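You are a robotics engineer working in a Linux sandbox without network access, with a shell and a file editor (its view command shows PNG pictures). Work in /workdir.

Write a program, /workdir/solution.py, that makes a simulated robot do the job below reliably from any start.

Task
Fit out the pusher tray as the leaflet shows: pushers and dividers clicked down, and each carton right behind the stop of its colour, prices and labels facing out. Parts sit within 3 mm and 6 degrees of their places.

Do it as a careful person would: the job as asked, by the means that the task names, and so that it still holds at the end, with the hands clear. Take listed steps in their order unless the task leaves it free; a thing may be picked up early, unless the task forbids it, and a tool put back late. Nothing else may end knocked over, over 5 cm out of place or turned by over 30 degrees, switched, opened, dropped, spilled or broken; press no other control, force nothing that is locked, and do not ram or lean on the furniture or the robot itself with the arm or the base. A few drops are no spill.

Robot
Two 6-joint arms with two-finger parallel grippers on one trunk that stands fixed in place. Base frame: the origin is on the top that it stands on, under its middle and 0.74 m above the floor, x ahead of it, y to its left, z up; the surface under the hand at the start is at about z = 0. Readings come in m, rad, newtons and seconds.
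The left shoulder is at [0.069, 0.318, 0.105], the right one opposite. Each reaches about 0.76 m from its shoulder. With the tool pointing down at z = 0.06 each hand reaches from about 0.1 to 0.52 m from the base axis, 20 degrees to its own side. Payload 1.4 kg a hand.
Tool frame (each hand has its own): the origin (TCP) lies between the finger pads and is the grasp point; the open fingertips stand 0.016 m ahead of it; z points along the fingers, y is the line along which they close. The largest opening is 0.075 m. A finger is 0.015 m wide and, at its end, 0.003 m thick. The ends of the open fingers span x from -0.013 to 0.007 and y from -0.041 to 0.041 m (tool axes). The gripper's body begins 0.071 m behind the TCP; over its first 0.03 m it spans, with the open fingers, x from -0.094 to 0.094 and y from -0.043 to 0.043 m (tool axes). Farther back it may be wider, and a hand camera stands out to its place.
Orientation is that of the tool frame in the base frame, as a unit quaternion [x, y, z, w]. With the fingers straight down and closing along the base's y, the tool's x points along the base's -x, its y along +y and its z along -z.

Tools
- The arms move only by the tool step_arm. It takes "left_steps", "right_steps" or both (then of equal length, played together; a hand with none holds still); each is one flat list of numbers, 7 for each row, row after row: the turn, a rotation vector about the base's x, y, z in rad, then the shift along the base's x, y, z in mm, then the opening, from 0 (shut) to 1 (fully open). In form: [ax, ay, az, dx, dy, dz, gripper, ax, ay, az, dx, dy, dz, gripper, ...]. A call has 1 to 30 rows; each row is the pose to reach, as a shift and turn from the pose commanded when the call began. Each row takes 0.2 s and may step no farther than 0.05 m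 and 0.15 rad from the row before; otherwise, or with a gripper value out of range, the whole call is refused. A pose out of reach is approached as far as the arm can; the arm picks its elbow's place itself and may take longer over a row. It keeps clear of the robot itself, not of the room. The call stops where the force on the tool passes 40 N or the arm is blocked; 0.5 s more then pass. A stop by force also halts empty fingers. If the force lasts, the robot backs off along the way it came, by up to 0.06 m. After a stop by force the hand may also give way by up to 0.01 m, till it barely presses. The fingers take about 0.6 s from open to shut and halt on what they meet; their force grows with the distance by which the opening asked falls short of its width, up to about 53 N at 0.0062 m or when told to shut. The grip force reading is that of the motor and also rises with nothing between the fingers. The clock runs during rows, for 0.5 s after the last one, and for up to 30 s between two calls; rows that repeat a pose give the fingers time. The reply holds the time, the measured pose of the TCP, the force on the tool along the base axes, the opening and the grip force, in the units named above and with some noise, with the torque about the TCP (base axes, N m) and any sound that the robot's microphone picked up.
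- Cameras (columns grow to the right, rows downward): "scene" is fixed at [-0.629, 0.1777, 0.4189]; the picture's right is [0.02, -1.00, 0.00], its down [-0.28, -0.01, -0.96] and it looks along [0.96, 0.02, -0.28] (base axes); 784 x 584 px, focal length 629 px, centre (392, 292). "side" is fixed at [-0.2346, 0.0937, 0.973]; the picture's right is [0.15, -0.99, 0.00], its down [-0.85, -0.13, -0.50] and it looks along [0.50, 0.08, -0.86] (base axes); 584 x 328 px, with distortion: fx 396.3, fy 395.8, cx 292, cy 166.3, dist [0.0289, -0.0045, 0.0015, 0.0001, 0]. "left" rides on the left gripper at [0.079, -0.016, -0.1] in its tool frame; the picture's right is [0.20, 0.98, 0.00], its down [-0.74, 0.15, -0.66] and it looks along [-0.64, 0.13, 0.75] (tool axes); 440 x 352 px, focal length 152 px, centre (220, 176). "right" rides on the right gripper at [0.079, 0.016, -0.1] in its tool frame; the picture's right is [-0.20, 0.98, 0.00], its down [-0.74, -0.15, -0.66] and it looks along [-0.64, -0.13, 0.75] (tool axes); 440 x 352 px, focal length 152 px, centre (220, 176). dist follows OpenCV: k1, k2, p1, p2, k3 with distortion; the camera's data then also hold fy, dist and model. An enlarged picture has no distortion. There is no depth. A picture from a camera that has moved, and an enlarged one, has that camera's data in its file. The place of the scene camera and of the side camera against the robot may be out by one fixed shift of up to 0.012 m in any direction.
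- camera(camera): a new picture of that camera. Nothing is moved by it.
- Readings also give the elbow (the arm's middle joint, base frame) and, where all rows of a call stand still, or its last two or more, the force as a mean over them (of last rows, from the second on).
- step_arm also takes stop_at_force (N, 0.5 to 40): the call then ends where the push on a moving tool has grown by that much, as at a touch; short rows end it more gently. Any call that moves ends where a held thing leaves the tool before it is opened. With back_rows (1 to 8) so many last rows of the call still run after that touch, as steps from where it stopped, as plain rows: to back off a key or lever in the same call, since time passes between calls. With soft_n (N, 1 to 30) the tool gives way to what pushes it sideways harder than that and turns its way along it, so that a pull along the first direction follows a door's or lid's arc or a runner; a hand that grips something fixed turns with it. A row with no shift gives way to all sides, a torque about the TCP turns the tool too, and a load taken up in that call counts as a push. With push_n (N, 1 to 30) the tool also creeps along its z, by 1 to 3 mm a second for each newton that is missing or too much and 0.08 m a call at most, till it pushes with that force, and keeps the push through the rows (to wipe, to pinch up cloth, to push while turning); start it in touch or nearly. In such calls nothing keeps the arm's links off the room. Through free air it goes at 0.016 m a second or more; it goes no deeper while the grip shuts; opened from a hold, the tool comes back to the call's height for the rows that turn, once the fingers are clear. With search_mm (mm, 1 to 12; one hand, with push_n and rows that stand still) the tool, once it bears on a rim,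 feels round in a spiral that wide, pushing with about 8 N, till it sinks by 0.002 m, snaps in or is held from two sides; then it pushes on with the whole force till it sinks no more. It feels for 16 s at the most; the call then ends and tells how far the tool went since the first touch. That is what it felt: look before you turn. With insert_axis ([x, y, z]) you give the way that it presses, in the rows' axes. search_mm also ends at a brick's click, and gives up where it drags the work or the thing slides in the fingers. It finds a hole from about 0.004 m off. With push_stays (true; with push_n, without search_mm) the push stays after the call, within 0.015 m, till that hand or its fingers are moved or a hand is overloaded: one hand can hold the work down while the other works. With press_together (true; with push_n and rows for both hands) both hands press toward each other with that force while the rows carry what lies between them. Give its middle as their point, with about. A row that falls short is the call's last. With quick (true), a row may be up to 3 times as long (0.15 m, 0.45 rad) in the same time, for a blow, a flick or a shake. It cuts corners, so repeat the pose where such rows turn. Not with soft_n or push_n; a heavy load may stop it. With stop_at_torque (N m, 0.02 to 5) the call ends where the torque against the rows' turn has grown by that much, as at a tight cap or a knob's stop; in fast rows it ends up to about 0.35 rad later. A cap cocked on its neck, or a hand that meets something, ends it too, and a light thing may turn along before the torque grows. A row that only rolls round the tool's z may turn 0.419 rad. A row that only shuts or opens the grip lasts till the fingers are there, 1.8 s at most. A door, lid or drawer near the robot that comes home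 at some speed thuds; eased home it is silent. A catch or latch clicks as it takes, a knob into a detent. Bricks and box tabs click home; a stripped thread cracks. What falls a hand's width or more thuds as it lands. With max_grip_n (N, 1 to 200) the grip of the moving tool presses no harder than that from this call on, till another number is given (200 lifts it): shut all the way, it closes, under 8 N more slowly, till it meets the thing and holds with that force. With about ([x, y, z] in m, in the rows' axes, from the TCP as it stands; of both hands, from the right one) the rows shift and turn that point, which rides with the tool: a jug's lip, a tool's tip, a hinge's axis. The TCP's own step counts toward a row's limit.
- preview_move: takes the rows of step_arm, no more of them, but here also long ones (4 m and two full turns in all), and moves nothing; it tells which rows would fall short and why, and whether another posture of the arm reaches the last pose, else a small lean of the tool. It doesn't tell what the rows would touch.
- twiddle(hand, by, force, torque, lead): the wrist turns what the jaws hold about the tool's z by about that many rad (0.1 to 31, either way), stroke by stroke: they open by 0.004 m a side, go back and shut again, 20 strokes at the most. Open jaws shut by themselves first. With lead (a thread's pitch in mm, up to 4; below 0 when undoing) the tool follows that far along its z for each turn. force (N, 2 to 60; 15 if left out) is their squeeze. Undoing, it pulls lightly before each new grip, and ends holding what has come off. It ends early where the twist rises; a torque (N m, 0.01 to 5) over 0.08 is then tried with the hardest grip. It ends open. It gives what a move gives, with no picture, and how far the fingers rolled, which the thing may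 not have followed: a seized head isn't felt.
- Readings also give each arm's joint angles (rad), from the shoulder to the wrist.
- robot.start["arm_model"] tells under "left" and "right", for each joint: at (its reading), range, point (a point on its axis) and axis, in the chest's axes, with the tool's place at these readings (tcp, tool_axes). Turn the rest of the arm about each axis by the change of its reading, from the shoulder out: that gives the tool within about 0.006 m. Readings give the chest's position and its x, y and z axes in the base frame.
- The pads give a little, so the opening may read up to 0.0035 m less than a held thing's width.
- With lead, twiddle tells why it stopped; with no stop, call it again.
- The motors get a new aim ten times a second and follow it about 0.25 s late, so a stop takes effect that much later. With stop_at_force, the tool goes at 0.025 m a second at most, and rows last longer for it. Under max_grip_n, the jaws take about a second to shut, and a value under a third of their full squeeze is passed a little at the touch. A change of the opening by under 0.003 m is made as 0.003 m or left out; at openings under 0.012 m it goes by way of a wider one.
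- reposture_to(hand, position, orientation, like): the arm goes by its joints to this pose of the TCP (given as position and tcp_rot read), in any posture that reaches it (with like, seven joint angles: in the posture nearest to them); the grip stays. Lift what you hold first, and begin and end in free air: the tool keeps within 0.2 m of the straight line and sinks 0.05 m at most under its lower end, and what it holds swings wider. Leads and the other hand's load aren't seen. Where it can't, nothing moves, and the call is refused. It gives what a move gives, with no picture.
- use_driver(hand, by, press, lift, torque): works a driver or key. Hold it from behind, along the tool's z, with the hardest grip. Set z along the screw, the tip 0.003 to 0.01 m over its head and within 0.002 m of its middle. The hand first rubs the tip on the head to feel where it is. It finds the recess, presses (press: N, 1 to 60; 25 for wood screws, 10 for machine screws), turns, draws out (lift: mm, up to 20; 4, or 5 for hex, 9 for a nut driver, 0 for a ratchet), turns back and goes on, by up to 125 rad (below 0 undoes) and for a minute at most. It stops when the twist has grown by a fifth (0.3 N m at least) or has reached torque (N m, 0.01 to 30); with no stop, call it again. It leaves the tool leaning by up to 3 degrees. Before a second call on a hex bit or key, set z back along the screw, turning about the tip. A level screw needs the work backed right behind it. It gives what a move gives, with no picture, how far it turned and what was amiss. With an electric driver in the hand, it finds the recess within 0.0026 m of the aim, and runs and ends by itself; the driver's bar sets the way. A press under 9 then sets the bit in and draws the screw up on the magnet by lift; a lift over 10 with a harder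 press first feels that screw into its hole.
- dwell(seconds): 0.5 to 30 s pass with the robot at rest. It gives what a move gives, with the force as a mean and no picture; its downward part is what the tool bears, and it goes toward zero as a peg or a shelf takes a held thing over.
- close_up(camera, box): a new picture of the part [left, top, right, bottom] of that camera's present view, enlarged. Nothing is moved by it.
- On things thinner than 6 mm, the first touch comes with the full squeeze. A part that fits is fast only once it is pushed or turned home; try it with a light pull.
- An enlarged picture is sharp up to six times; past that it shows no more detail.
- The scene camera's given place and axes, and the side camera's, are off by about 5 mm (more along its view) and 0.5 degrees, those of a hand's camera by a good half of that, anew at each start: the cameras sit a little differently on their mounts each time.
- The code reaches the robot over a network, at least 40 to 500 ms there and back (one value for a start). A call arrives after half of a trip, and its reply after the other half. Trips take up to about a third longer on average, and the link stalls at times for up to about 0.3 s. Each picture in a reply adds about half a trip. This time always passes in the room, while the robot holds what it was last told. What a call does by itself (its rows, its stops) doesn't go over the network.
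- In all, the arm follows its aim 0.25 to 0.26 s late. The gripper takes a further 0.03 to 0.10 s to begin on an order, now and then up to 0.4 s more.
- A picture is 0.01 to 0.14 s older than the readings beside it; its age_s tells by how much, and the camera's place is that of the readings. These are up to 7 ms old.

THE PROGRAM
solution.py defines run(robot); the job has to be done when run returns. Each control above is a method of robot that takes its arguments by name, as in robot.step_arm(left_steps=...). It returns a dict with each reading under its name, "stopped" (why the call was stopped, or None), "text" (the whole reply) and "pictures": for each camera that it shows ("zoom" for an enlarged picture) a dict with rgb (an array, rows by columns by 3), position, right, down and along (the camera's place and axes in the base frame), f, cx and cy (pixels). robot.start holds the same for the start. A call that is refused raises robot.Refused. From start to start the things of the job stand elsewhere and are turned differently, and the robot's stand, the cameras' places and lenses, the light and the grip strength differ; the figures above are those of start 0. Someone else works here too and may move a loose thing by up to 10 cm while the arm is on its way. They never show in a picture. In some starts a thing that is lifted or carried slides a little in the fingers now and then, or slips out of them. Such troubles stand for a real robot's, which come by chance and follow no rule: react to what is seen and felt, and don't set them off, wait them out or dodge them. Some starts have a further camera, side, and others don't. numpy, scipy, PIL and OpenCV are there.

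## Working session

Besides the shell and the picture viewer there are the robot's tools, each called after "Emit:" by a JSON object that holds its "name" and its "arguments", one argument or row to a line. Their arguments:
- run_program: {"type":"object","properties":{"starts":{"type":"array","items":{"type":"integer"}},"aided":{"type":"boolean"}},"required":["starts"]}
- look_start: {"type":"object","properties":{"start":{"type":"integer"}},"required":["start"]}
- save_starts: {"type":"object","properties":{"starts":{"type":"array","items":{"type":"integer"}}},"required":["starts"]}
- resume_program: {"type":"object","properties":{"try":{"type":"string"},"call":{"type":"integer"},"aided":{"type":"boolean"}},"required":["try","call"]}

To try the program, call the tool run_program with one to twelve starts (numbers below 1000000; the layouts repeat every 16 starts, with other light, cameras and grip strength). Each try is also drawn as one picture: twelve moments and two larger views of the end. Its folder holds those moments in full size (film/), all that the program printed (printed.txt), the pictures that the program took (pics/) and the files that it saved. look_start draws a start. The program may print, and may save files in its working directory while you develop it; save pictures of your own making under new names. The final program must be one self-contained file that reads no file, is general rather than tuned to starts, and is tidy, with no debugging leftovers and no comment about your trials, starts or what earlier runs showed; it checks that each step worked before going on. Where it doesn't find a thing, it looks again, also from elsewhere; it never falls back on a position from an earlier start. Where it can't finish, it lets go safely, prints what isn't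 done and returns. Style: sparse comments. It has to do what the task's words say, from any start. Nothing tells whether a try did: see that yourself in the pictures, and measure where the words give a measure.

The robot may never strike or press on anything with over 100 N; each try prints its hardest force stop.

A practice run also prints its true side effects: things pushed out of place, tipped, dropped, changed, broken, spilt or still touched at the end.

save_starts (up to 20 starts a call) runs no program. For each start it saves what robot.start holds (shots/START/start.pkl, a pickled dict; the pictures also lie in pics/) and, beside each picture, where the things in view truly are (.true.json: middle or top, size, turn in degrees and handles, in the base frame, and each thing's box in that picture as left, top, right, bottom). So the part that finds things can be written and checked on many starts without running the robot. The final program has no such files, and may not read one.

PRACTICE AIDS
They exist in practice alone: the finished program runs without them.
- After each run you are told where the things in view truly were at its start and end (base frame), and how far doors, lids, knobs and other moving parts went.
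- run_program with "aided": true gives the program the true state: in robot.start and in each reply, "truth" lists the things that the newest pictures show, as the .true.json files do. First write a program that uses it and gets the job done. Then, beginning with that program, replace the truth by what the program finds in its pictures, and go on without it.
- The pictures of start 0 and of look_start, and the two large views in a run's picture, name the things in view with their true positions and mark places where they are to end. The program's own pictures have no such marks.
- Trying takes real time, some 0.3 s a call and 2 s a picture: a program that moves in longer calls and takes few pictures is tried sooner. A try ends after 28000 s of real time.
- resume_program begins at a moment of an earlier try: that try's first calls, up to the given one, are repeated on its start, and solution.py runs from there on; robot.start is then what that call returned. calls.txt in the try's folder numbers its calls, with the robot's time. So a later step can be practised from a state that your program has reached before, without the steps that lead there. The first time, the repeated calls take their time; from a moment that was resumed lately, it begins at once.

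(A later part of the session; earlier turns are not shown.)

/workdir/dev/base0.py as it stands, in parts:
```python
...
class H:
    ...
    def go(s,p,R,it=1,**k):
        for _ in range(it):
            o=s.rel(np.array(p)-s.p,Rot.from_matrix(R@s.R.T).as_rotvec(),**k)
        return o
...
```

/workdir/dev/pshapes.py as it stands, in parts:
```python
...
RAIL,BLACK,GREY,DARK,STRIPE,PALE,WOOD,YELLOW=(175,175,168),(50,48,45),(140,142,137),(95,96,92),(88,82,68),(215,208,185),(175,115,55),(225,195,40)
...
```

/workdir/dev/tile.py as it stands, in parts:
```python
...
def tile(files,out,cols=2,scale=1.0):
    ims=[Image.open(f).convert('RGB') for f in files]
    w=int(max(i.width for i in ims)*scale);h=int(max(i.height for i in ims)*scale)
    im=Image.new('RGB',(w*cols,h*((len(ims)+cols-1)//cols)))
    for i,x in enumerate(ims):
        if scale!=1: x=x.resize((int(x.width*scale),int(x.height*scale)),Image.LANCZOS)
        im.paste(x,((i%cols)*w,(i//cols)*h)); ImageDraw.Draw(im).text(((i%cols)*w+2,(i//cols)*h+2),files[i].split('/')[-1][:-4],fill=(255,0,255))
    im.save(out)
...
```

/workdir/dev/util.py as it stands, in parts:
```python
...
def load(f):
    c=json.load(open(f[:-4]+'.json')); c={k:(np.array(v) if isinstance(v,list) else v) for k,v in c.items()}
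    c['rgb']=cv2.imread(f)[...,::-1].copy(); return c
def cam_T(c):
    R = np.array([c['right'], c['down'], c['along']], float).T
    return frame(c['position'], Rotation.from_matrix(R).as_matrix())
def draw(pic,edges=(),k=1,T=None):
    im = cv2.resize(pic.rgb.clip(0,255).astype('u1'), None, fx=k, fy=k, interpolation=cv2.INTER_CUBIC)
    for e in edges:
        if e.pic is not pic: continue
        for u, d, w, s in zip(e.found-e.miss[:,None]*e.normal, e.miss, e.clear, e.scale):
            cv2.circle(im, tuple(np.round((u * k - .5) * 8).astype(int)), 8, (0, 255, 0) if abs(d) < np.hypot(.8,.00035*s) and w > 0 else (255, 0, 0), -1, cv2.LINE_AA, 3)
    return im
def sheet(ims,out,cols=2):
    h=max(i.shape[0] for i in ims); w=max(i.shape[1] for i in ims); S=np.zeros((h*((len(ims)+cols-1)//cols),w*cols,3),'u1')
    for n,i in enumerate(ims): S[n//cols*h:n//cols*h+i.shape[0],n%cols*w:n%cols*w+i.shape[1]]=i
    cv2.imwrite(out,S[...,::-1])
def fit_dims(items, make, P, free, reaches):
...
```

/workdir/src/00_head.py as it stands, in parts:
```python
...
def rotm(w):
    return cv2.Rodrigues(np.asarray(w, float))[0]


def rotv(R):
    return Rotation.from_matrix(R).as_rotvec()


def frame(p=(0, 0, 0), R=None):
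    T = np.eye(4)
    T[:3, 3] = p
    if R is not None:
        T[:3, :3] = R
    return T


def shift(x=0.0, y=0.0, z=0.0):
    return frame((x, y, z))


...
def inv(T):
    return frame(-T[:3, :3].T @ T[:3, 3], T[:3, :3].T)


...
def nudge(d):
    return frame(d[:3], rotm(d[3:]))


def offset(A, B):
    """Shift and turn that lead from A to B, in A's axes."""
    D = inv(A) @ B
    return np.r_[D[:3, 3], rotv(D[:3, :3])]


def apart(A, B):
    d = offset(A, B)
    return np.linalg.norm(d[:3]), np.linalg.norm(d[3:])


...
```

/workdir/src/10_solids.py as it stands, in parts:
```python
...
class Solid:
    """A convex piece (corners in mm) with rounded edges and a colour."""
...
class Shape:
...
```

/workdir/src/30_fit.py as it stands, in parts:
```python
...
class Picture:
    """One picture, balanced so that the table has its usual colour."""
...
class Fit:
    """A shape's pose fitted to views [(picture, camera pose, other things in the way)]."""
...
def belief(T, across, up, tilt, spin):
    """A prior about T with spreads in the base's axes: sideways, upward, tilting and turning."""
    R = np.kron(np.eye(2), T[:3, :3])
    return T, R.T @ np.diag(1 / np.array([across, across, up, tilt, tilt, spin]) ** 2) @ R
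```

View /workdir/v/a.png

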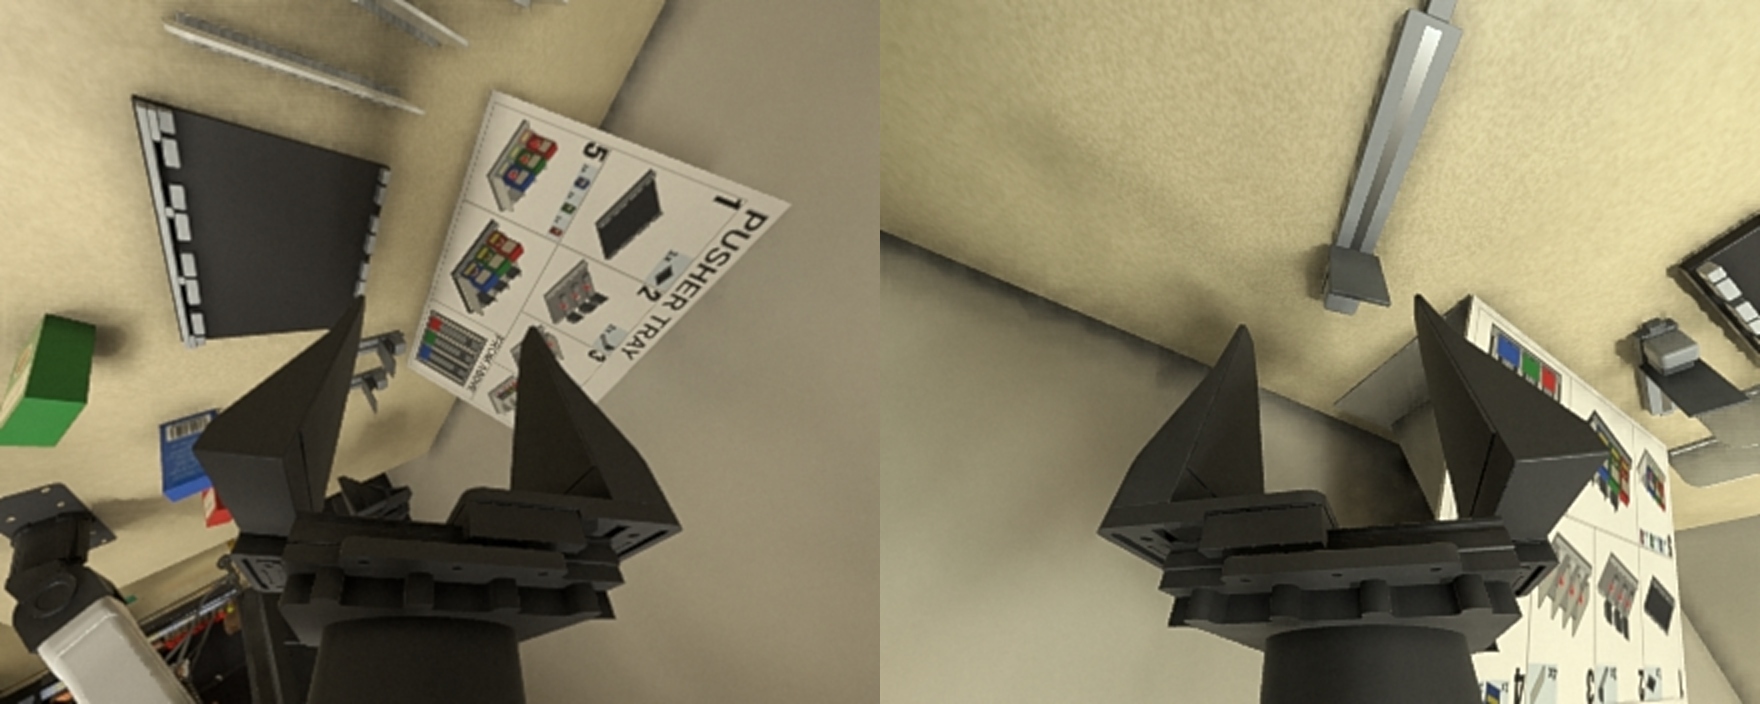

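```bash
cd /workdir; cat > dev/t9.py <<'E'
for f in('src/00_head.py','src/10_solids.py','dev/pshapes.py','src/30_fit.py','dev/util.py'): exec(open(f).read())
# back-project picked corners of the left camera picture on planes of the tool frame
S=pickle.load(open('shots/7/start.pkl','rb'))
for side in('left','right'):
    T=frame(S[side+'_position'],Rotation.from_quat(S[side+'_tcp_rot']).as_matrix()); C=cam_T(S['pictures'][side]); M=inv(T)@C
    print(side,M[:3,3]*1e3,S['pictures'][side]['f'])
    pts={'left':[(362,295),(195,445),(300,432),(205,480),(322,512),(535,326),(520,335),(650,458),(682,525),(515,490),(592,466),(612,492)],
         'right':[(1418-880,295),(1602-880,452),(1512-880,462),(1455-880,520),(1242-880,325),(1135-880,458),(1098-880,532),(1262-880,492)]}[side]
    for u,v in pts:
        d=M[:3,:3]@np.array([(u/2-220)/152.2,(v/2-176)/152.2,1]); e=M[:3,3]
        print((u,v),'x=7:',(e+d*(.007-e[0])/d[0])*1e3,'|y|=37.5:',(e+d*(np.sign(d[1])*.0375-e[1])/d[1])*1e3,'z=-60',(e+d*(-.06-e[2])/d[2])*1e3)
E
python3 dev/t9.py; python3 - <<'E'
import cv2,numpy as np,glob
f=sorted(glob.glob('/workdir/runs/005_start7/pics/*_zoom.png'))[-2:]
cv2.imwrite('/workdir/v/a.png',np.hstack([cv2.imread(x) for x in f]))
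E
```

```text
left [  78.75  -16.12 -100.45] 152.2
(362, 295) x=7: [  7.   -35.02  12.75] |y|=37.5: [ -2.42 -37.5   27.6 ] z=-60 [ 53.11 -22.88 -60.  ]
(195, 445) x=7: [  7.   -58.45 -61.9 ] |y|=37.5: [ 42.51 -37.5  -80.98] z=-60 [  3.46 -60.54 -60.  ]
(300, 432) x=7: [  7.   -37.51 -55.54] |y|=37.5: [  7.02 -37.5  -55.55] z=-60 [ 14.13 -35.38 -60.  ]
(205, 480) x=7: [  7.   -52.24 -69.5 ] |y|=37.5: [ 36.29 -37.5  -82.13] z=-60 [-15.03 -63.33 -60.  ]
(322, 512) x=7: [  7.   -26.87 -73.96] |y|=37.5: [-63.95 -37.5  -47.77] z=-60 [-30.81 -32.54 -60.  ]
(535, 326) x=7: [ 7.   43.03 12.2 ] |y|=37.5: [13.71 37.5   1.67] z=-60 [ 52.99   5.12 -60.  ]
(520, 335) x=7: [ 7.   33.87  3.12] |y|=37.5: [ 1.79 37.5  10.64] z=-60 [ 50.73   3.4  -60.  ]
(650, 458) x=7: [  7.    65.23 -50.8 ] |y|=37.5: [ 31.46  37.5  -67.73] z=-60 [ 20.29  50.16 -60.  ]
(682, 525) x=7: [  7.    63.35 -70.08] |y|=37.5: [ 30.34  37.5  -79.96] z=-60 [-16.83  89.74 -60.  ]
(515, 490) x=7: [  7.    18.19 -65.1 ] |y|=37.5: [-33.38  37.5  -45.21] z=-60 [ -3.36  23.14 -60.  ]
(592, 466) x=7: [  7.    43.45 -55.83] |y|=37.5: [ 14.17  37.5  -60.29] z=-60 [ 13.7   37.89 -60.  ]
(612, 492) x=7: [  7.    46.43 -63.03] |y|=37.5: [ 17.24  37.5  -68.37] z=-60 [  1.19  51.49 -60.  ]
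right [  78.69   16.49 -101.29] 152.2
(538, 295) x=7: [ 7.   43.01  8.99] |y|=37.5: [ 21.89  37.5  -13.91] z=-60 [ 51.85  26.42 -60.  ]
(722, 452) x=7: [  7.    64.75 -65.39] |y|=37.5: [ 47.48  37.5  -85.66] z=-60 [ -3.77  71.99 -60.  ]
(632, 462) x=7: [  7.    46.08 -65.62] |y|=37.5: [ 27.79  37.5  -75.96] z=-60 [ -4.29  50.74 -60.  ]
(575, 520) x=7: [  7.    30.05 -76.68] |y|=37.5: [-32.37  37.5  -63.15] z=-60 [-41.56  39.24 -60.  ]
(362, 325) x=7: [  7.   -34.09   9.7 ] |y|=37.5: [  2.16 -37.5   17.19] z=-60 [ 52.02  -2.33 -60.  ]
(255, 458) x=7: [  7.   -55.75 -52.67] |y|=37.5: [ 25.11 -37.5  -64.96] z=-60 [ 17.81 -44.86 -60.  ]
(218, 532) x=7: [  7.   -55.8  -73.04] |y|=37.5: [ 25.15 -37.5  -80.19] z=-60 [-26.09 -89.16 -60.  ]
(382, 492) x=7: [  7.  -13.2 -66.9] |y|=37.5: [-51.68 -37.5  -38.75] z=-60 [ -7.39 -19.16 -60.  ]
```

View /workdir/v/a.png

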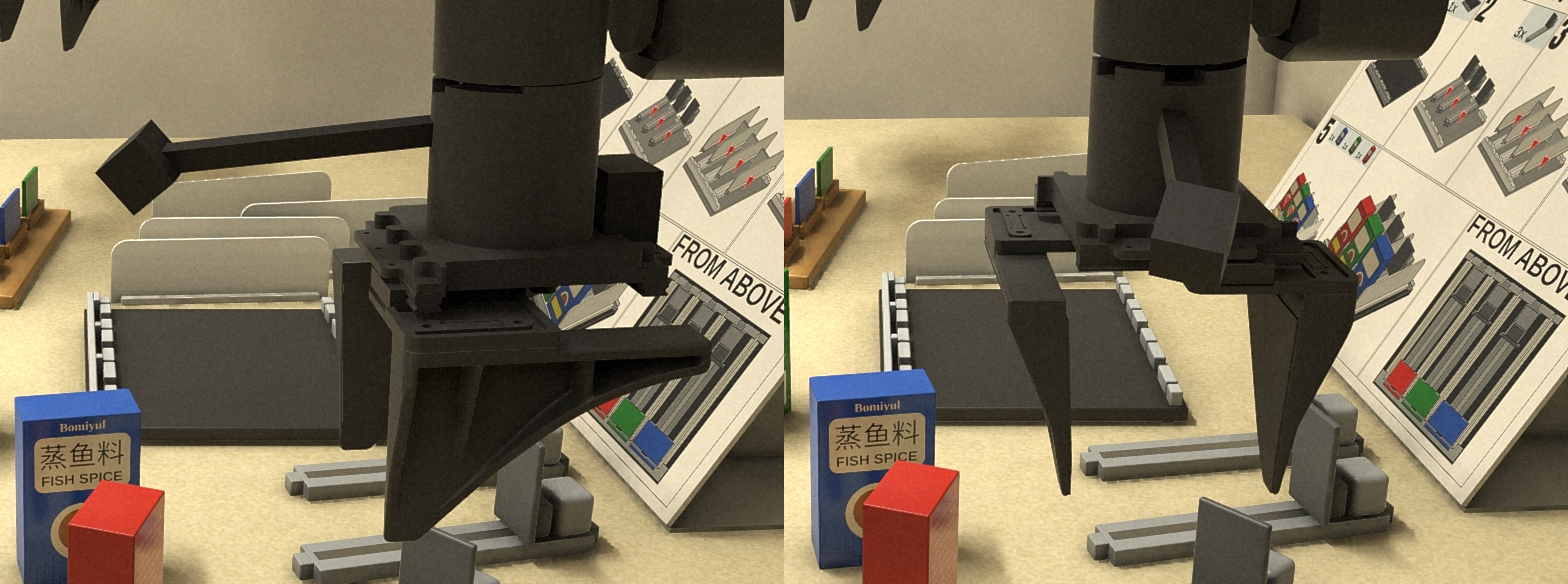

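```bash
cd /workdir; cat > dev/t10.py <<'E'
for f in('src/00_head.py','src/10_solids.py','dev/pshapes.py','src/30_fit.py','dev/util.py'): exec(open(f).read())
FP=dict(xf=7,xt=-9,zt=16,yt=3,g=37.5,zb=-52,yb=22,xb=-72,ybb=12,xf2=7,g2=37.5,xo=7,r=1)
def fingers(p):
    return Shape([Solid([(p['xf'],s*p['g'],p['zt']),(p['xf'],s*(p['g']+p['yt']),p['zt']),(p['xt'],s*p['g'],p['zt']),(p['xt'],s*(p['g']+p['yt']),p['zt']),
      (p['xf'],s*p['g'],p['zb']),(p['xf'],s*(p['g']+p['yb']),p['zb']),(p['xb'],s*p['g'],p['zb']),(p['xb'],s*(p['g']+p['yb']),p['zb'])],p['r'],BLACK) for s in(-1,1)])
items=[];sh=fingers(FP)
for s in range(16):
    S=pickle.load(open(f'shots/{s}/start.pkl','rb'))
    for side in('left','right'):
        T=frame(S[side+'_position'],Rotation.from_quat(S[side+'_tcp_rot']).as_matrix()); c=S['pictures'][side]; C=cam_T(c)
        views=[(Picture(c),C,[])]; pr=belief(T,.002,.002,.004,.004); F=Fit(views,sh,T,pr,[3,3,2,2,1.5,1],4)
        items.append(dict(views=views,T=F.T,prior=pr,s=s,side=side,T0=T,M=inv(T)@C))
P=fit_dims(items,fingers,FP,['xt','yt','yb','xb','g'],[2,2,1.5,1.5,1,1,1,.7,.7,.7])
D=np.array([offset(it['T0'],it['T'])*[1e3,1e3,1e3,57,57,57] for it in items]); print(D[::2].mean(0),D[1::2].mean(0),D.std(0))
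print(np.array([it['M'][:3,3]*1e3 for it in items[:8]]), [it['views'][0][0].f for it in items[:8]])
sheet([draw(it['views'][0][0],it['edges'],4)[520:1080,380:1450] for it in items[14:16]],'v/a.png',1)
E
python3 dev/t10.py
```

```text
med 0.508 xt=-5.97(0.29) yt=-2.51(0.08) yb=20.28(0.09) xb=-63.08(0.25) g=40.10(0.08)
[-1.18 -0.13 -1.21 -0.03 -0.02  0.02] [-1.55 -0.1  -1.25  0.02 -0.02 -0.02] [1.93 1.83 1.45 0.03 0.02 0.03]
[[  78.5   -16.58 -100.42]
 [  78.82   16.   -101.19]
 [  78.78  -16.48 -100.22]
 [  78.61   16.37 -101.66]
 [  78.68  -16.48 -100.34]
 [  78.74   16.51 -101.2 ]
 [  79.12  -15.88 -100.6 ]
 [  78.76   16.52 -101.84]] [152.2, 152.2, 152.2, 152.2, 152.2, 152.2, 152.2, 152.2]
```

View /workdir/v/a.png

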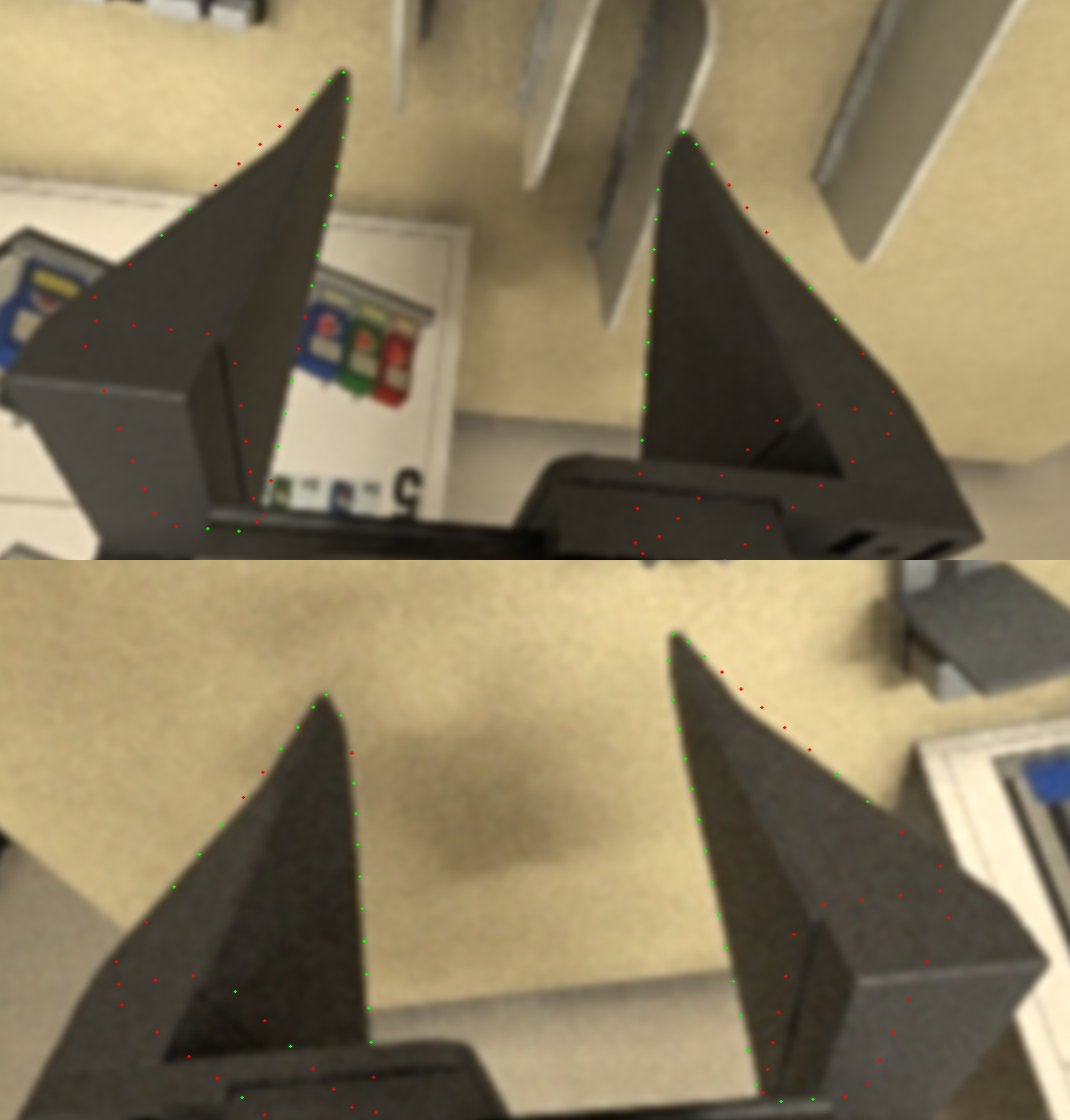

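```bash
cd /workdir; tail -n 45 solution.py; tail -n 30 runs/007_start0/printed.txt | cut -c1-200
```

```text
    return j
def camof(side,p,R):
    sg=-1 if side=='left' else 1
    al=np.array([-.643,-.133*sg,.754]); ri=np.array([-.203*sg,.979,0]); dn=np.cross(al,ri)
    return dict(position=p+R@[.079,.016*sg,-.101],along=R@al,right=R@ri,down=R@dn,f=152.2,cx=220,cy=176)
class A(H):
    def __init__(s,robot,side):
        H.__init__(s,robot,side); s.cp,s.cR=s.p.copy(),s.R.copy()
    def rep(s,p,R,**k):
        o=H.rep(s,p,R,**k); s.cp,s.cR=np.array(p,float),R; return o
    def rows(s,poses,**k):
        for i in range(0,len(poses),30):
            ch=poses[i:i+30]; rows=[]
            for p,R in ch: rows+=list(Rot.from_matrix(R@s.cR.T).as_rotvec())+list(1000*(p-s.cp))+[s.g]
            o=s.r.step_arm(**{s.side+'_steps':[float(x) for x in rows]},**k); s.cp,s.cR=ch[-1]; s.upd(o,('cmd',s.cp,s.cR,k))
            if o['stopped']: print('STOP',o['stopped']); break
        return o
    def jpath(s,q):
        q0=ik(s.side,s.cp,s.cR)
        if q0 is None: q0=q6(s.side,s.q)
        n=2
        while True:
            P=[fk(s.side,q0+(q-q0)*i/n) for i in range(n+1)]
            if all(np.linalg.norm(a[0]-b[0])<.04 and Rot.from_matrix(a[1]@b[1].T).magnitude()<.13 for a,b in zip(P,P[1:])): return P[1:]
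            n+=1
    def line(s,p,R=None,step=.03,hold=0,**k):
        R=s.cR if R is None else R; p=np.array(p,float); w=Rot.from_matrix(R@s.cR.T).as_rotvec()
        n=int(max(1,np.ceil(np.linalg.norm(p-s.cp)/step),np.ceil(np.linalg.norm(w)/.12)))
        return s.rows([(s.cp+(p-s.cp)*i/n,Rot.from_rotvec(w*i/n).as_matrix()@s.cR) for i in list(range(1,n+1))+[n]*hold],**k)
def run(robot):
    a=A(robot,'left'); a.rep([.36,.2,.14],down(-.1))
    q0=ik('left',a.cp,a.cR); rec=[]
    def log(tag,q): rec.append((tag,q.copy(),a.o['clock'],q6('left',a.q),a.p.copy(),a.R.copy(),a.o['left_contact_force']))
    log('rep',q0)
    for i in range(8):
        a.upd(robot.dwell(seconds=.5 if i<6 else 5)); log('dwell',q0)
    sg=np.array([1,1,1,-1,1,1])
    for s in list(np.arange(.25,2.6,.25))+list(np.arange(2.25,-2.6,-.25))+list(np.arange(-2.25,1.5,.25))+list(np.arange(1.5,2.2,.05)):
        q=q0+sg*np.radians(s); a.rows([fk('left',q)]*2); log('ramp',q)
    a.upd(robot.dwell(seconds=5)); log('dwell',q)
    for rep in range(6):
        q=q0+np.radians(np.random.default_rng(rep).choice([-2.5,2.5],6)); a.rows(a.jpath(q)); log('away',q); a.rows(a.jpath(q0))
        amp=np.radians([.7,1.1,1.3,1.5,1.2,1.1])
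        a.rows([fk('left',q0+sg*amp*(1.5-i/28)*(1,1,-1,-1)[i%4]) for i in range(28)]+[fk('left',q0)]*2); log('dither',q0)
    pickle.dump(rec,open('rec.pkl','wb'))
```

```bash
cd /workdir; cat > src/12_parts.py <<'E'
TABLE = (205, 185, 135)
RAIL, BLACK, GREY, DARK, PALE = (175, 175, 168), (50, 48, 45), (140, 142, 137), (95, 96, 92), (215, 208, 185)
WOOD, PAPER = (175, 115, 55), (245, 232, 205)
PAINT = {'red': (205, 45, 30), 'green': (35, 135, 50), 'blue': (40, 90, 165)}
WIDTH = {'red': 44, 'green': 52, 'blue': 60}
LANES = ('red', 'green', 'blue')
FLOOR = 12.3


def lane_places():
    """Where the dividers and the middles of the lanes lie across the tray (mm)."""
    walls = np.cumsum([0] + [WIDTH[c] + 8.3 for c in LANES])
    walls -= walls[-1] / 2
    return walls, (walls[1:] + walls[:-1]) / 2


def tray_shape():
    walls, lanes = lane_places()
    notches = sorted([(x, 3.9) for x in walls] + [(x, 13) for x in lanes])
    xs = [-104.5] + [x + s * w / 2 for x, w in notches for s in (-1, 1)] + [104.5]
    solids = [box(-106, 106, -100, 92, 0.5, FLOOR, 2, BLACK), box(-104.5, 104.5, -98, -93.1, FLOOR, 26, 1, RAIL)]
    for x0, x1 in zip(xs[::2], xs[1::2]):
        solids += [box(x0, x1, s * 80.3, s * 88.3, FLOOR, 22, 1, RAIL) for s in (-1, 1)]
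    for x0, x1 in zip([-104.5, *(walls[1:] - 3.5)], [*(walls[:-1] + 3.5), 104.5]):
        solids.append(box(x0, x1, -93.1, -88.3, FLOOR, 26, 1, RAIL))
    return Shape(solids)


def pusher_shape():
    return Shape([box(-14, 14, -79.3, 79.3, 0, 10, 1.5, GREY), box(-6, 6, -87, -79.3, 0, 10, 1.5, GREY),
                  box(-6, 6, 79.3, 87, 0, 10, 1.5, GREY), box(-12.3, 12.3, 56, 76.5, 10, 34, 4, GREY),
                  box(-18.6, 18.6, 35.8, 39.5, 11, 70, 1.2, DARK), box(-8, 8, 39.5, 50, 11, 30, 1.2, DARK)])


def divider_shape():
    arc = [(75 + 12 * np.cos(a), 40 + 12 * np.sin(a)) for a in np.linspace(0, PI / 2, 4)] + [(87, 0)]
    plate = Solid([(x, s * y, z) for x in (-1.5, 1.5) for y, z in arc for s in (-1, 1)], 0.5, PALE)
    return Shape([plate, box(-7, 7, -79.3, 79.3, 0, 6, 1, RAIL)])


def finger_shape(s):
    def slab(z0, x0, y0, z1, x1, y1):
        return Solid([(x, s * y, z) for z, xs, ys in ((z0, x0, y0), (z1, x1, y1)) for x in (xs, 7) for y in (0, ys)],
                     0, BLACK)
    return Shape([slab(16, -11, 3, -10, -30, 6), slab(-10, -30, 6, -52, -80, 23), slab(-48, -100, 24, -72, -100, 24)])


TRAY, PUSHER, DIVIDER = tray_shape(), pusher_shape(), divider_shape()
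STOPS = {c: Shape([box(-w / 2, w / 2, -2, 2, 0, 44, 1, PAINT[c])]) for c, w in WIDTH.items()}
CARTONS = {c: Shape([box(-w / 2, w / 2, -15, 15, 0, 96, 0.5, PAINT[c])]) for c, w in WIDTH.items()}
FINGERS = {s: finger_shape(s) for s in (-1, 1)}
PALM = Shape([box(-100, 16, -64, 64, -105, -62, 0, BLACK), box(-80, -10, -34, 34, -200, -105, 0, BLACK)])


def gripper(T, gap):
    return [(T, PALM)] + [(T @ shift(y=s * gap / 2), FINGERS[s]) for s in (-1, 1)]


E
cat > src/20_arm.py <<'E'
# ---------------------------------------------------------------- arms

SHOULDER, UPPER, FORE, WRIST, BEND = (0.02, 0.1052), 0.264, 0.2522, 0.074, 0.2403
TOOL = np.array([0.044, 0.0, 0.1663])
LOW = np.array([-2.5, -1.5, 0.1, -1.535, 0.1, -2.06])
HIGH = np.array([2.5, 2.0, 3.0, 1.535, 3.04, 2.06])
STICTION = np.array([0.7, 1.1, 1.3, -1.5, 1.2, 1.1]) * DEG
OPEN = 0.075


def spin(axis, a):
    R = np.zeros(np.shape(a) + (3, 3))
    i, j = (axis + 1) % 3, (axis + 2) % 3
    R[..., axis, axis] = 1
    R[..., i, i] = R[..., j, j] = np.cos(a)
    R[..., j, i] = np.sin(a)
    R[..., i, j] = -R[..., j, i]
    return R


def forward(base, q):
    """Tool poses for joint angles, and the places of shoulder, elbow and both wrist joints."""
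    lean = np.cumsum(q[..., 1:4], -1) - (0, BEND, 0)
    links = np.stack([np.sin(lean), np.cos(lean)], -1) * [[UPPER], [FORE], [WRIST]]
    rz = np.cumsum(np.concatenate([0 * links[..., :1, :] + SHOULDER, links], -2), -2)
    joints = base + np.stack([rz[..., 0] * np.cos(q[..., :1]), rz[..., 0] * np.sin(q[..., :1]), rz[..., 1]], -1)
    T = np.zeros(q.shape[:-1] + (4, 4))
    T[..., :3, :3] = spin(2, q[..., 0]) @ spin(1, lean[..., 2]) @ spin(0, q[..., 4] - PI / 2) @ spin(2, q[..., 5])
    T[..., :3, 3] = joints[..., 3, :] + T[..., :3, :3] @ TOOL
    T[..., 3, 3] = 1
    return T, joints


def backward(base, T):
    """Joint angles for tool poses; out of reach the elbow is straight, which lies beyond its limit."""
    w = T[..., :3, 3] - T[..., :3, :3] @ TOOL - base
    heading = np.arctan2(w[..., 1], w[..., 0])
    M = spin(2, -heading) @ T[..., :3, :3]
    lean = np.arctan2(M[..., 0, 2], M[..., 2, 2]) % (2 * PI)
    r = np.hypot(w[..., 0], w[..., 1]) - SHOULDER[0] - WRIST * np.sin(lean)
    z = w[..., 2] - SHOULDER[1] - WRIST * np.cos(lean)
    elbow = np.arccos(((r * r + z * z - UPPER ** 2 - FORE ** 2) / (2 * UPPER * FORE)).clip(-1, 1))
    shoulder = np.arctan2(r, z) - np.arctan2(FORE * np.sin(elbow), UPPER + FORE * np.cos(elbow))
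    return np.stack([heading, shoulder, elbow + BEND, lean - shoulder - elbow - BEND,
                     np.arccos(M[..., 1, 2].clip(-1, 1)), np.arctan2(M[..., 1, 0], M[..., 1, 1])], -1)


def slack(q):
    """How far the joints are from their limits and from a straight elbow."""
    return np.minimum(np.minimum(q - LOW, HIGH - q).min(-1), q[..., 2] - BEND - 0.3)


def camera_pose(data):
    R = np.array([data['right'], data['down'], data['along']], float).T
    return frame(data['position'], Rotation.from_matrix(R).as_matrix())


class Arm:
    """One arm. Joint angles are as the motors read them; poses are true ones, as far as the trim knows."""

    def __init__(self, robot, side):
        self.robot, self.side = robot, side
        self.base = np.array([0.06, 0.3 if side == 'left' else -0.3, 0.0])
        self.trim = np.zeros(16)
        self.read(robot.start)
        self.aim = self.reading
        self.opening = OPEN
        self.mount = inv(self.reading) @ camera_pose(robot.start['pictures'][side])

    def read(self, reply):
        self.reply = reply
        self.reading = frame(reply[self.side + '_position'],
                             Rotation.from_quat(reply[self.side + '_tcp_rot']).as_matrix())
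        self.q = backward(self.base, self.reading)
        self.gap = reply[self.side + '_finger_gap']
        self.force = np.array(reply[self.side + '_contact_force'])

    def error(self, q, trim=None):
        """True minus read joint angles: offsets, and sag under the arm's weight."""
        trim = self.trim if trim is None else trim
        lean = np.sin(np.cumsum(q[..., 1:4], -1) - (0, BEND, 0)) * (0.5, 0.3, 0.12)
        load = np.concatenate([0 * q[..., :1], np.cumsum(lean[..., ::-1], -1)[..., ::-1],
                               -0.1 * np.cos(q[..., 4:5]), 0 * q[..., :1]], -1)
        return trim[:6] + load * np.r_[0, trim[6:10], 0]

    def tool(self, q=None, trim=None):
        q = self.q if q is None else q
        return forward(self.base, q + self.error(q, trim))[0]

    def camera(self, q=None, trim=None):
        return self.tool(q, trim) @ self.mount @ nudge((self.trim if trim is None else trim)[10:])

    def joints(self, T):
        q = backward(self.base, T)
        return q - self.error(q - self.error(q))

    def send(self, path, opening=None, **options):
        """Plays joint angles as rows, one each; True if none was cut short."""
        self.opening = self.opening if opening is None else opening
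        poses = forward(self.base, np.array(path))[0]
        for i in range(0, len(poses), 30):
            rows = [np.r_[rotv(T[:3, :3] @ self.aim[:3, :3].T), (T[:3, 3] - self.aim[:3, 3]) / MM, self.opening / OPEN]
                    for T in poses[i:i + 30]]
            self.read(self.robot.step_arm(**{self.side + '_steps': np.ravel(rows).tolist()}, **options))
            self.aim = poses[i:i + 30][-1]
            if self.reply['stopped']:
                self.aim = self.reading
                return False
        return True

    def steps(self, waypoints, shift_step=0.04, turn_step=0.12):
        """Joint angles from the present aim through the waypoints, finely enough for rows."""
        path = [backward(self.base, self.aim)]
        for q in waypoints:
            T = forward(self.base, np.linspace(path[-1], q, 9))[0]
            n = 8 * max(max(np.divide(apart(A, B), (shift_step, turn_step))) for A, B in zip(T, T[1:]))
            path += list(np.linspace(path[-1], q, int(n) + 2)[1:])
        return path[1:]

    def move(self, waypoints, opening=None, **options):
        path = self.steps(waypoints)
        return self.send(path + path[-1:], opening, **options)

    def shaken(self, path, start, end):
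        """The path with a dither on it, which lets the joints' friction go."""
        size = np.linspace(start, end, len(path)) * np.resize([1, 1, -1, -1], len(path))
        return list(np.array(path) + size[:, None] * STICTION)

    def settle(self, T, opening=None, vigour=1.5):
        """Goes to a pose nearby and shakes the friction out. The aim then stands for where the arm is."""
        q = self.joints(T)
        path = self.steps([q])
        path = path[:-1] + self.shaken([q] * 24, vigour, 0.55) + [q, q]
        done = self.send(path, opening)
        self.aim = self.reading
        return done


E
cat > src/35_adjust.py <<'E'
# ---------------------------------------------------------------- calibrating the arms from what they see

TRIM_SPREAD = np.r_[[2 * DEG] * 6, [1.5 * DEG] * 4, [2 * MM] * 3, [0.3 * DEG] * 3]


def twist(D):
    return np.concatenate([D[..., :3, 3], (D[..., [2, 0, 1], [1, 2, 0]] - D[..., [1, 2, 0], [2, 0, 1]]) / 2], -1)


def adjoint(T):
    A = np.kron(np.eye(2), T[:3, :3])
    A[:3, 3:] = np.cross(T[:3, 3], T[:3, :3].T).T
    return A


def trim_effect(arm, q):
    """How each entry of the trim moves the camera, in the camera's axes."""
    back = inv(arm.camera(q))
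    return np.array([twist(back @ arm.camera(q, arm.trim + d)) for d in 1e-5 * np.eye(16)]).T / 1e-5


CAMERA_NOISE = np.diag(np.r_[[1.0 * MM] * 3, [0.17 * DEG] * 3] ** 2)


class Sighting:
    """A thing at rest on the table, measured against a hand's camera."""

    def __init__(self, arm, q, spot, C, fit):
        self.arm, self.q, self.spot = arm, q, spot
        self.M = inv(C) @ fit.T
        A = adjoint(inv(self.M))
        floor = np.diag(np.r_[[0.3 * MM] * 3, [0.2 * DEG] * 3] ** 2)
        self.weight = np.linalg.inv(np.linalg.inv(0.2 * fit.info + np.eye(6)) + A @ CAMERA_NOISE @ A.T + floor)
        self.effect = A @ trim_effect(arm, q)


class Spot:
    """Where a thing rests."""

    def __init__(self, T):
        self.T = T


def adjust(arms, sightings, rounds=3):
    """Solves for the arms' trims and the places of the things on the table together."""
    spots = list(dict.fromkeys(s.spot for s in sightings))
    column = {arm: 16 * i for i, arm in enumerate(arms)}
    column.update({spot: 16 * len(arms) + 3 * i for i, spot in enumerate(spots)})
    prior = np.r_[np.tile(TRIM_SPREAD ** -2, len(arms)), np.ones(3 * len(spots))]
    for _ in range(rounds):
        H = np.diag(prior)
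        g = prior * np.r_[np.concatenate([arm.trim for arm in arms]), np.zeros(3 * len(spots))]
        for s in sightings:
            T = s.spot.T
            r = twist(inv(T) @ s.arm.camera(s.q) @ s.M)
            J = np.c_[s.effect, -np.kron(np.eye(2), T[:3, :3].T)[:, [0, 1, 5]]]
            s.misfit = r @ s.weight @ r
            W = s.weight / (1 + s.misfit / 12)
            i = np.r_[column[s.arm] + np.arange(16), column[s.spot] + np.arange(3)]
            H[np.ix_(i, i)] += J.T @ W @ J
            g[i] += J.T @ W @ r
        spread = np.linalg.inv(H)
        d = -spread @ g
        for arm in arms:
            i = slice(column[arm], column[arm] + 16)
            arm.trim, arm.doubt = arm.trim + d[i], spread[i, i]
        for spot in spots:
            x, y, a = d[column[spot]:column[spot] + 3]
            spot.T = frame(spot.T[:3, 3] + (x, y, 0), rotm((0, 0, a)) @ spot.T[:3, :3])


E
cat > dev/t11.py <<'E'
import glob
for f in sorted(glob.glob('src/*.py'))+['dev/util.py']: exec(open(f).read())
class R: pass
for s in (0,5,10):
    r=R(); r.start=pickle.load(open(f'shots/{s}/start.pkl','rb'))
    for side in('left','right'):
        a=Arm(r,side); print(a.q,r.start[side+'_joint angles'],apart(a.tool(),a.reading),slack(a.q))
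E
python3 dev/t11.py
```

```text
[1.09 0.39 1.41 1.34 1.56 1.07] [-1.091, 0.387, 0.0, 1.408, 1.335, 1.578, -1.068] (np.float64(6.206335383118183e-17), np.float64(2.445521587391582e-16)) 0.19878513625613503
[0.01 0.08 1.75 1.32 1.55 0.02] [0.012, 0.075, 0.0, 1.749, 1.318, 1.55, 0.019] (np.float64(1.8619006149354548e-16), np.float64(6.536357246264532e-16)) 0.21819451048141514
[1.03 0.04 1.78 1.35 1.56 1.02] [-1.03, 0.037, 0.0, 1.777, 1.351, 1.576, -1.018] (np.float64(8.777083671441753e-17), np.float64(1.6164296317875085e-16)) 0.18496061885754567
[0.01 0.44 1.3  1.41 1.55 0.02] [0.01, 0.438, 0.0, 1.299, 1.407, 1.553, 0.021] (np.float64(7.850462293418876e-17), np.float64(4.449093324320704e-16)) 0.12773716010628688
[-0.01  0.44  1.27  1.43  1.59 -0.02] [0.01, 0.44, 0.0, 1.269, 1.428, 1.55, 0.016] (np.float64(2.7755575615628914e-17), np.float64(1.3586594892583886e-16)) 0.10957126207362466
[ 0.01 -0.37  1.93  1.05  1.55  0.02] [0.012, -0.368, 0.0, 1.934, 1.052, 1.555, 0.021] (np.float64(6.059128614320848e-17), np.float64(7.446289206475523e-17)) 0.48413531552854505
```

```bash
cd /workdir; cat > dev/lay.py <<'E'
import json,glob,numpy as np
def layout(s):
    L=[]
    for g in glob.glob(f'/workdir/shots/{s}/pics/*.true.json'):
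        for t in json.load(open(g))['things']:
            if not any(t['name']==u['name'] and np.allclose(t['centre'],u['centre'],atol=.002) for u in L): L.append(t)
    return L
if __name__=='__main__':
  for s in range(16):
    L=layout(s); f=lambda n:' '.join(f"({t['centre'][0]*1e3:.0f},{t['centre'][1]*1e3:.0f},{t['yaw']:.0f}{'L' if t['tilt'] else ''})" for t in L if n in t['name'])
    print(s,'T',f('tray'),'P',f('track'),'D',f('divider'),'S',f('blue lane'),'C',f('hot'),f('stew'),f('fish'))
E
python3 dev/lay.py
```

```text
0 T (368,171,-138) P (256,-171,-144) (275,-59,-128) (299,27,43) D (548,233,-145) (579,287,-131) (586,341,-137) (661,371,-149) S (406,471,-116) C (167,55,-142) (187,228,-158) (65,117,-157)
1 T (293,296,-96) P (480,287,156) (358,105,-102) (513,-63,-175) D (409,444,-91) (424,507,-81) (487,562,-85) (508,613,-84) S (251,593,-95) C (156,-62,-83) (189,134,-72) (107,142,-149)
2 T (421,230,-138) P (358,65,-133) (313,-18,-124) (230,-147,-133) D (585,279,-141) (624,318,-134) (610,391,-139) (665,473,-170) S (407,480,-136) C (222,106,-142) (224,242,-46) (133,176,-118)
3 T (383,105,-132) P (516,18,120) (143,-71,-137) (293,-263,-115) D (544,163,-135) (560,210,43L) (656,190,-136) (661,313,-146) S (458,405,-155) C (79,-127,-107) (187,146,-110) (89,106,-164)
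4 T (443,204,-138) P (412,4,-134) (347,-35,-135) (257,-85,-132) D (631,231,-129) (664,271,-132) (662,339,-141) (699,398,-117) S (413,449,-150) C (95,86,-107) (288,98,-25) (156,182,-166)
5 T (242,254,-97) P (388,82,-78) (359,15,-90) (207,-130,145) D (370,400,-90) (368,445,-88) (378,492,-87) (479,541,-89) S (195,521,-74) C (222,25,-60) (83,163,-20) (111,9,-94)
6 T (387,143,-130) P (511,28,127) (184,-56,-164) (274,18,-143) D (554,207,-148) (621,249,-136) (630,291,-134) (693,359,-110) S (487,423,-115) C (105,51,-167) (215,220,-116) (144,120,-148)
7 T (342,104,-93) P (441,-56,-83) (427,-143,-80) (360,-262,-50) D (363,258,-89) (390,312,-91) (479,358,-84) (409,436,-77) S (198,366,-104) C (239,-256,-114) (158,14,-125) (227,-147,7)
8 T (273,305,-90) P (359,146,-85) (305,86,-89) (499,-50,66) D (352,451,-90) (360,507,-93) (349,546,-92) (441,618,-82) S (157,567,-59) C (123,-55,-116) (208,146,14) (129,75,-160)
9 T (395,185,-141) P (343,2,-122) (335,-98,-138) (256,-196,8) D (588,208,-136) (615,233,-135) (647,277,-131L) (722,311,-124) S (430,449,-139) C (144,-127,-126) (237,119,-45) (205,20,175)
10 T (240,121,-137) P (136,-18,50) (-167,-114,-110) (312,-18,140) D (359,196,-135) (449,211,-134) (474,233,-135) (545,305,-150) S (396,377,-125) C (-111,-14,-123) (29,140,117) (10,-121,-138)
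11 T (391,171,-133) P (301,44,-135) (262,-27,-148) (142,-143,-59) D (511,285,-132) (567,281,-135) (591,326,-142) (658,404,-126) S (442,466,-133) C (37,105,-160) (165,63,66) (111,153,-109)
12 T (410,135,-131) P (238,211,-40) (350,-84,-159) (306,-215,56) D (562,214,-136L) (615,233,-135) (621,299,-146) (662,415,-141) S (450,460,-158) C (209,-43,-150) (243,45,0) (111,84,-140)
13 T (276,300,-95) P (338,139,-84) (363,70,-96) (434,-101,144) D (367,452,-97) (365,506,-88) (325,546,-88) (355,615,-76) S (155,574,-106) C (93,24,-101) (152,123,-16) (191,45,-82)
14 T (444,207,-139) P (376,48,54) (344,-40,-127) (231,-187,-95) D (618,239,-132) (642,279,-136) (619,367,-133) (767,327,-104) S (446,435,-130) C (60,76,-131) (282,143,-117) (233,30,-123)
15 T (226,307,-93) P (362,123,-93) (333,64,-88) (342,-94,-151) D (302,451,-96) (307,510,-97) (309,564,-92) (295,654,-69) S (164,590,-91) C (136,23,-62) (183,140,-87) (74,133,-113)
```

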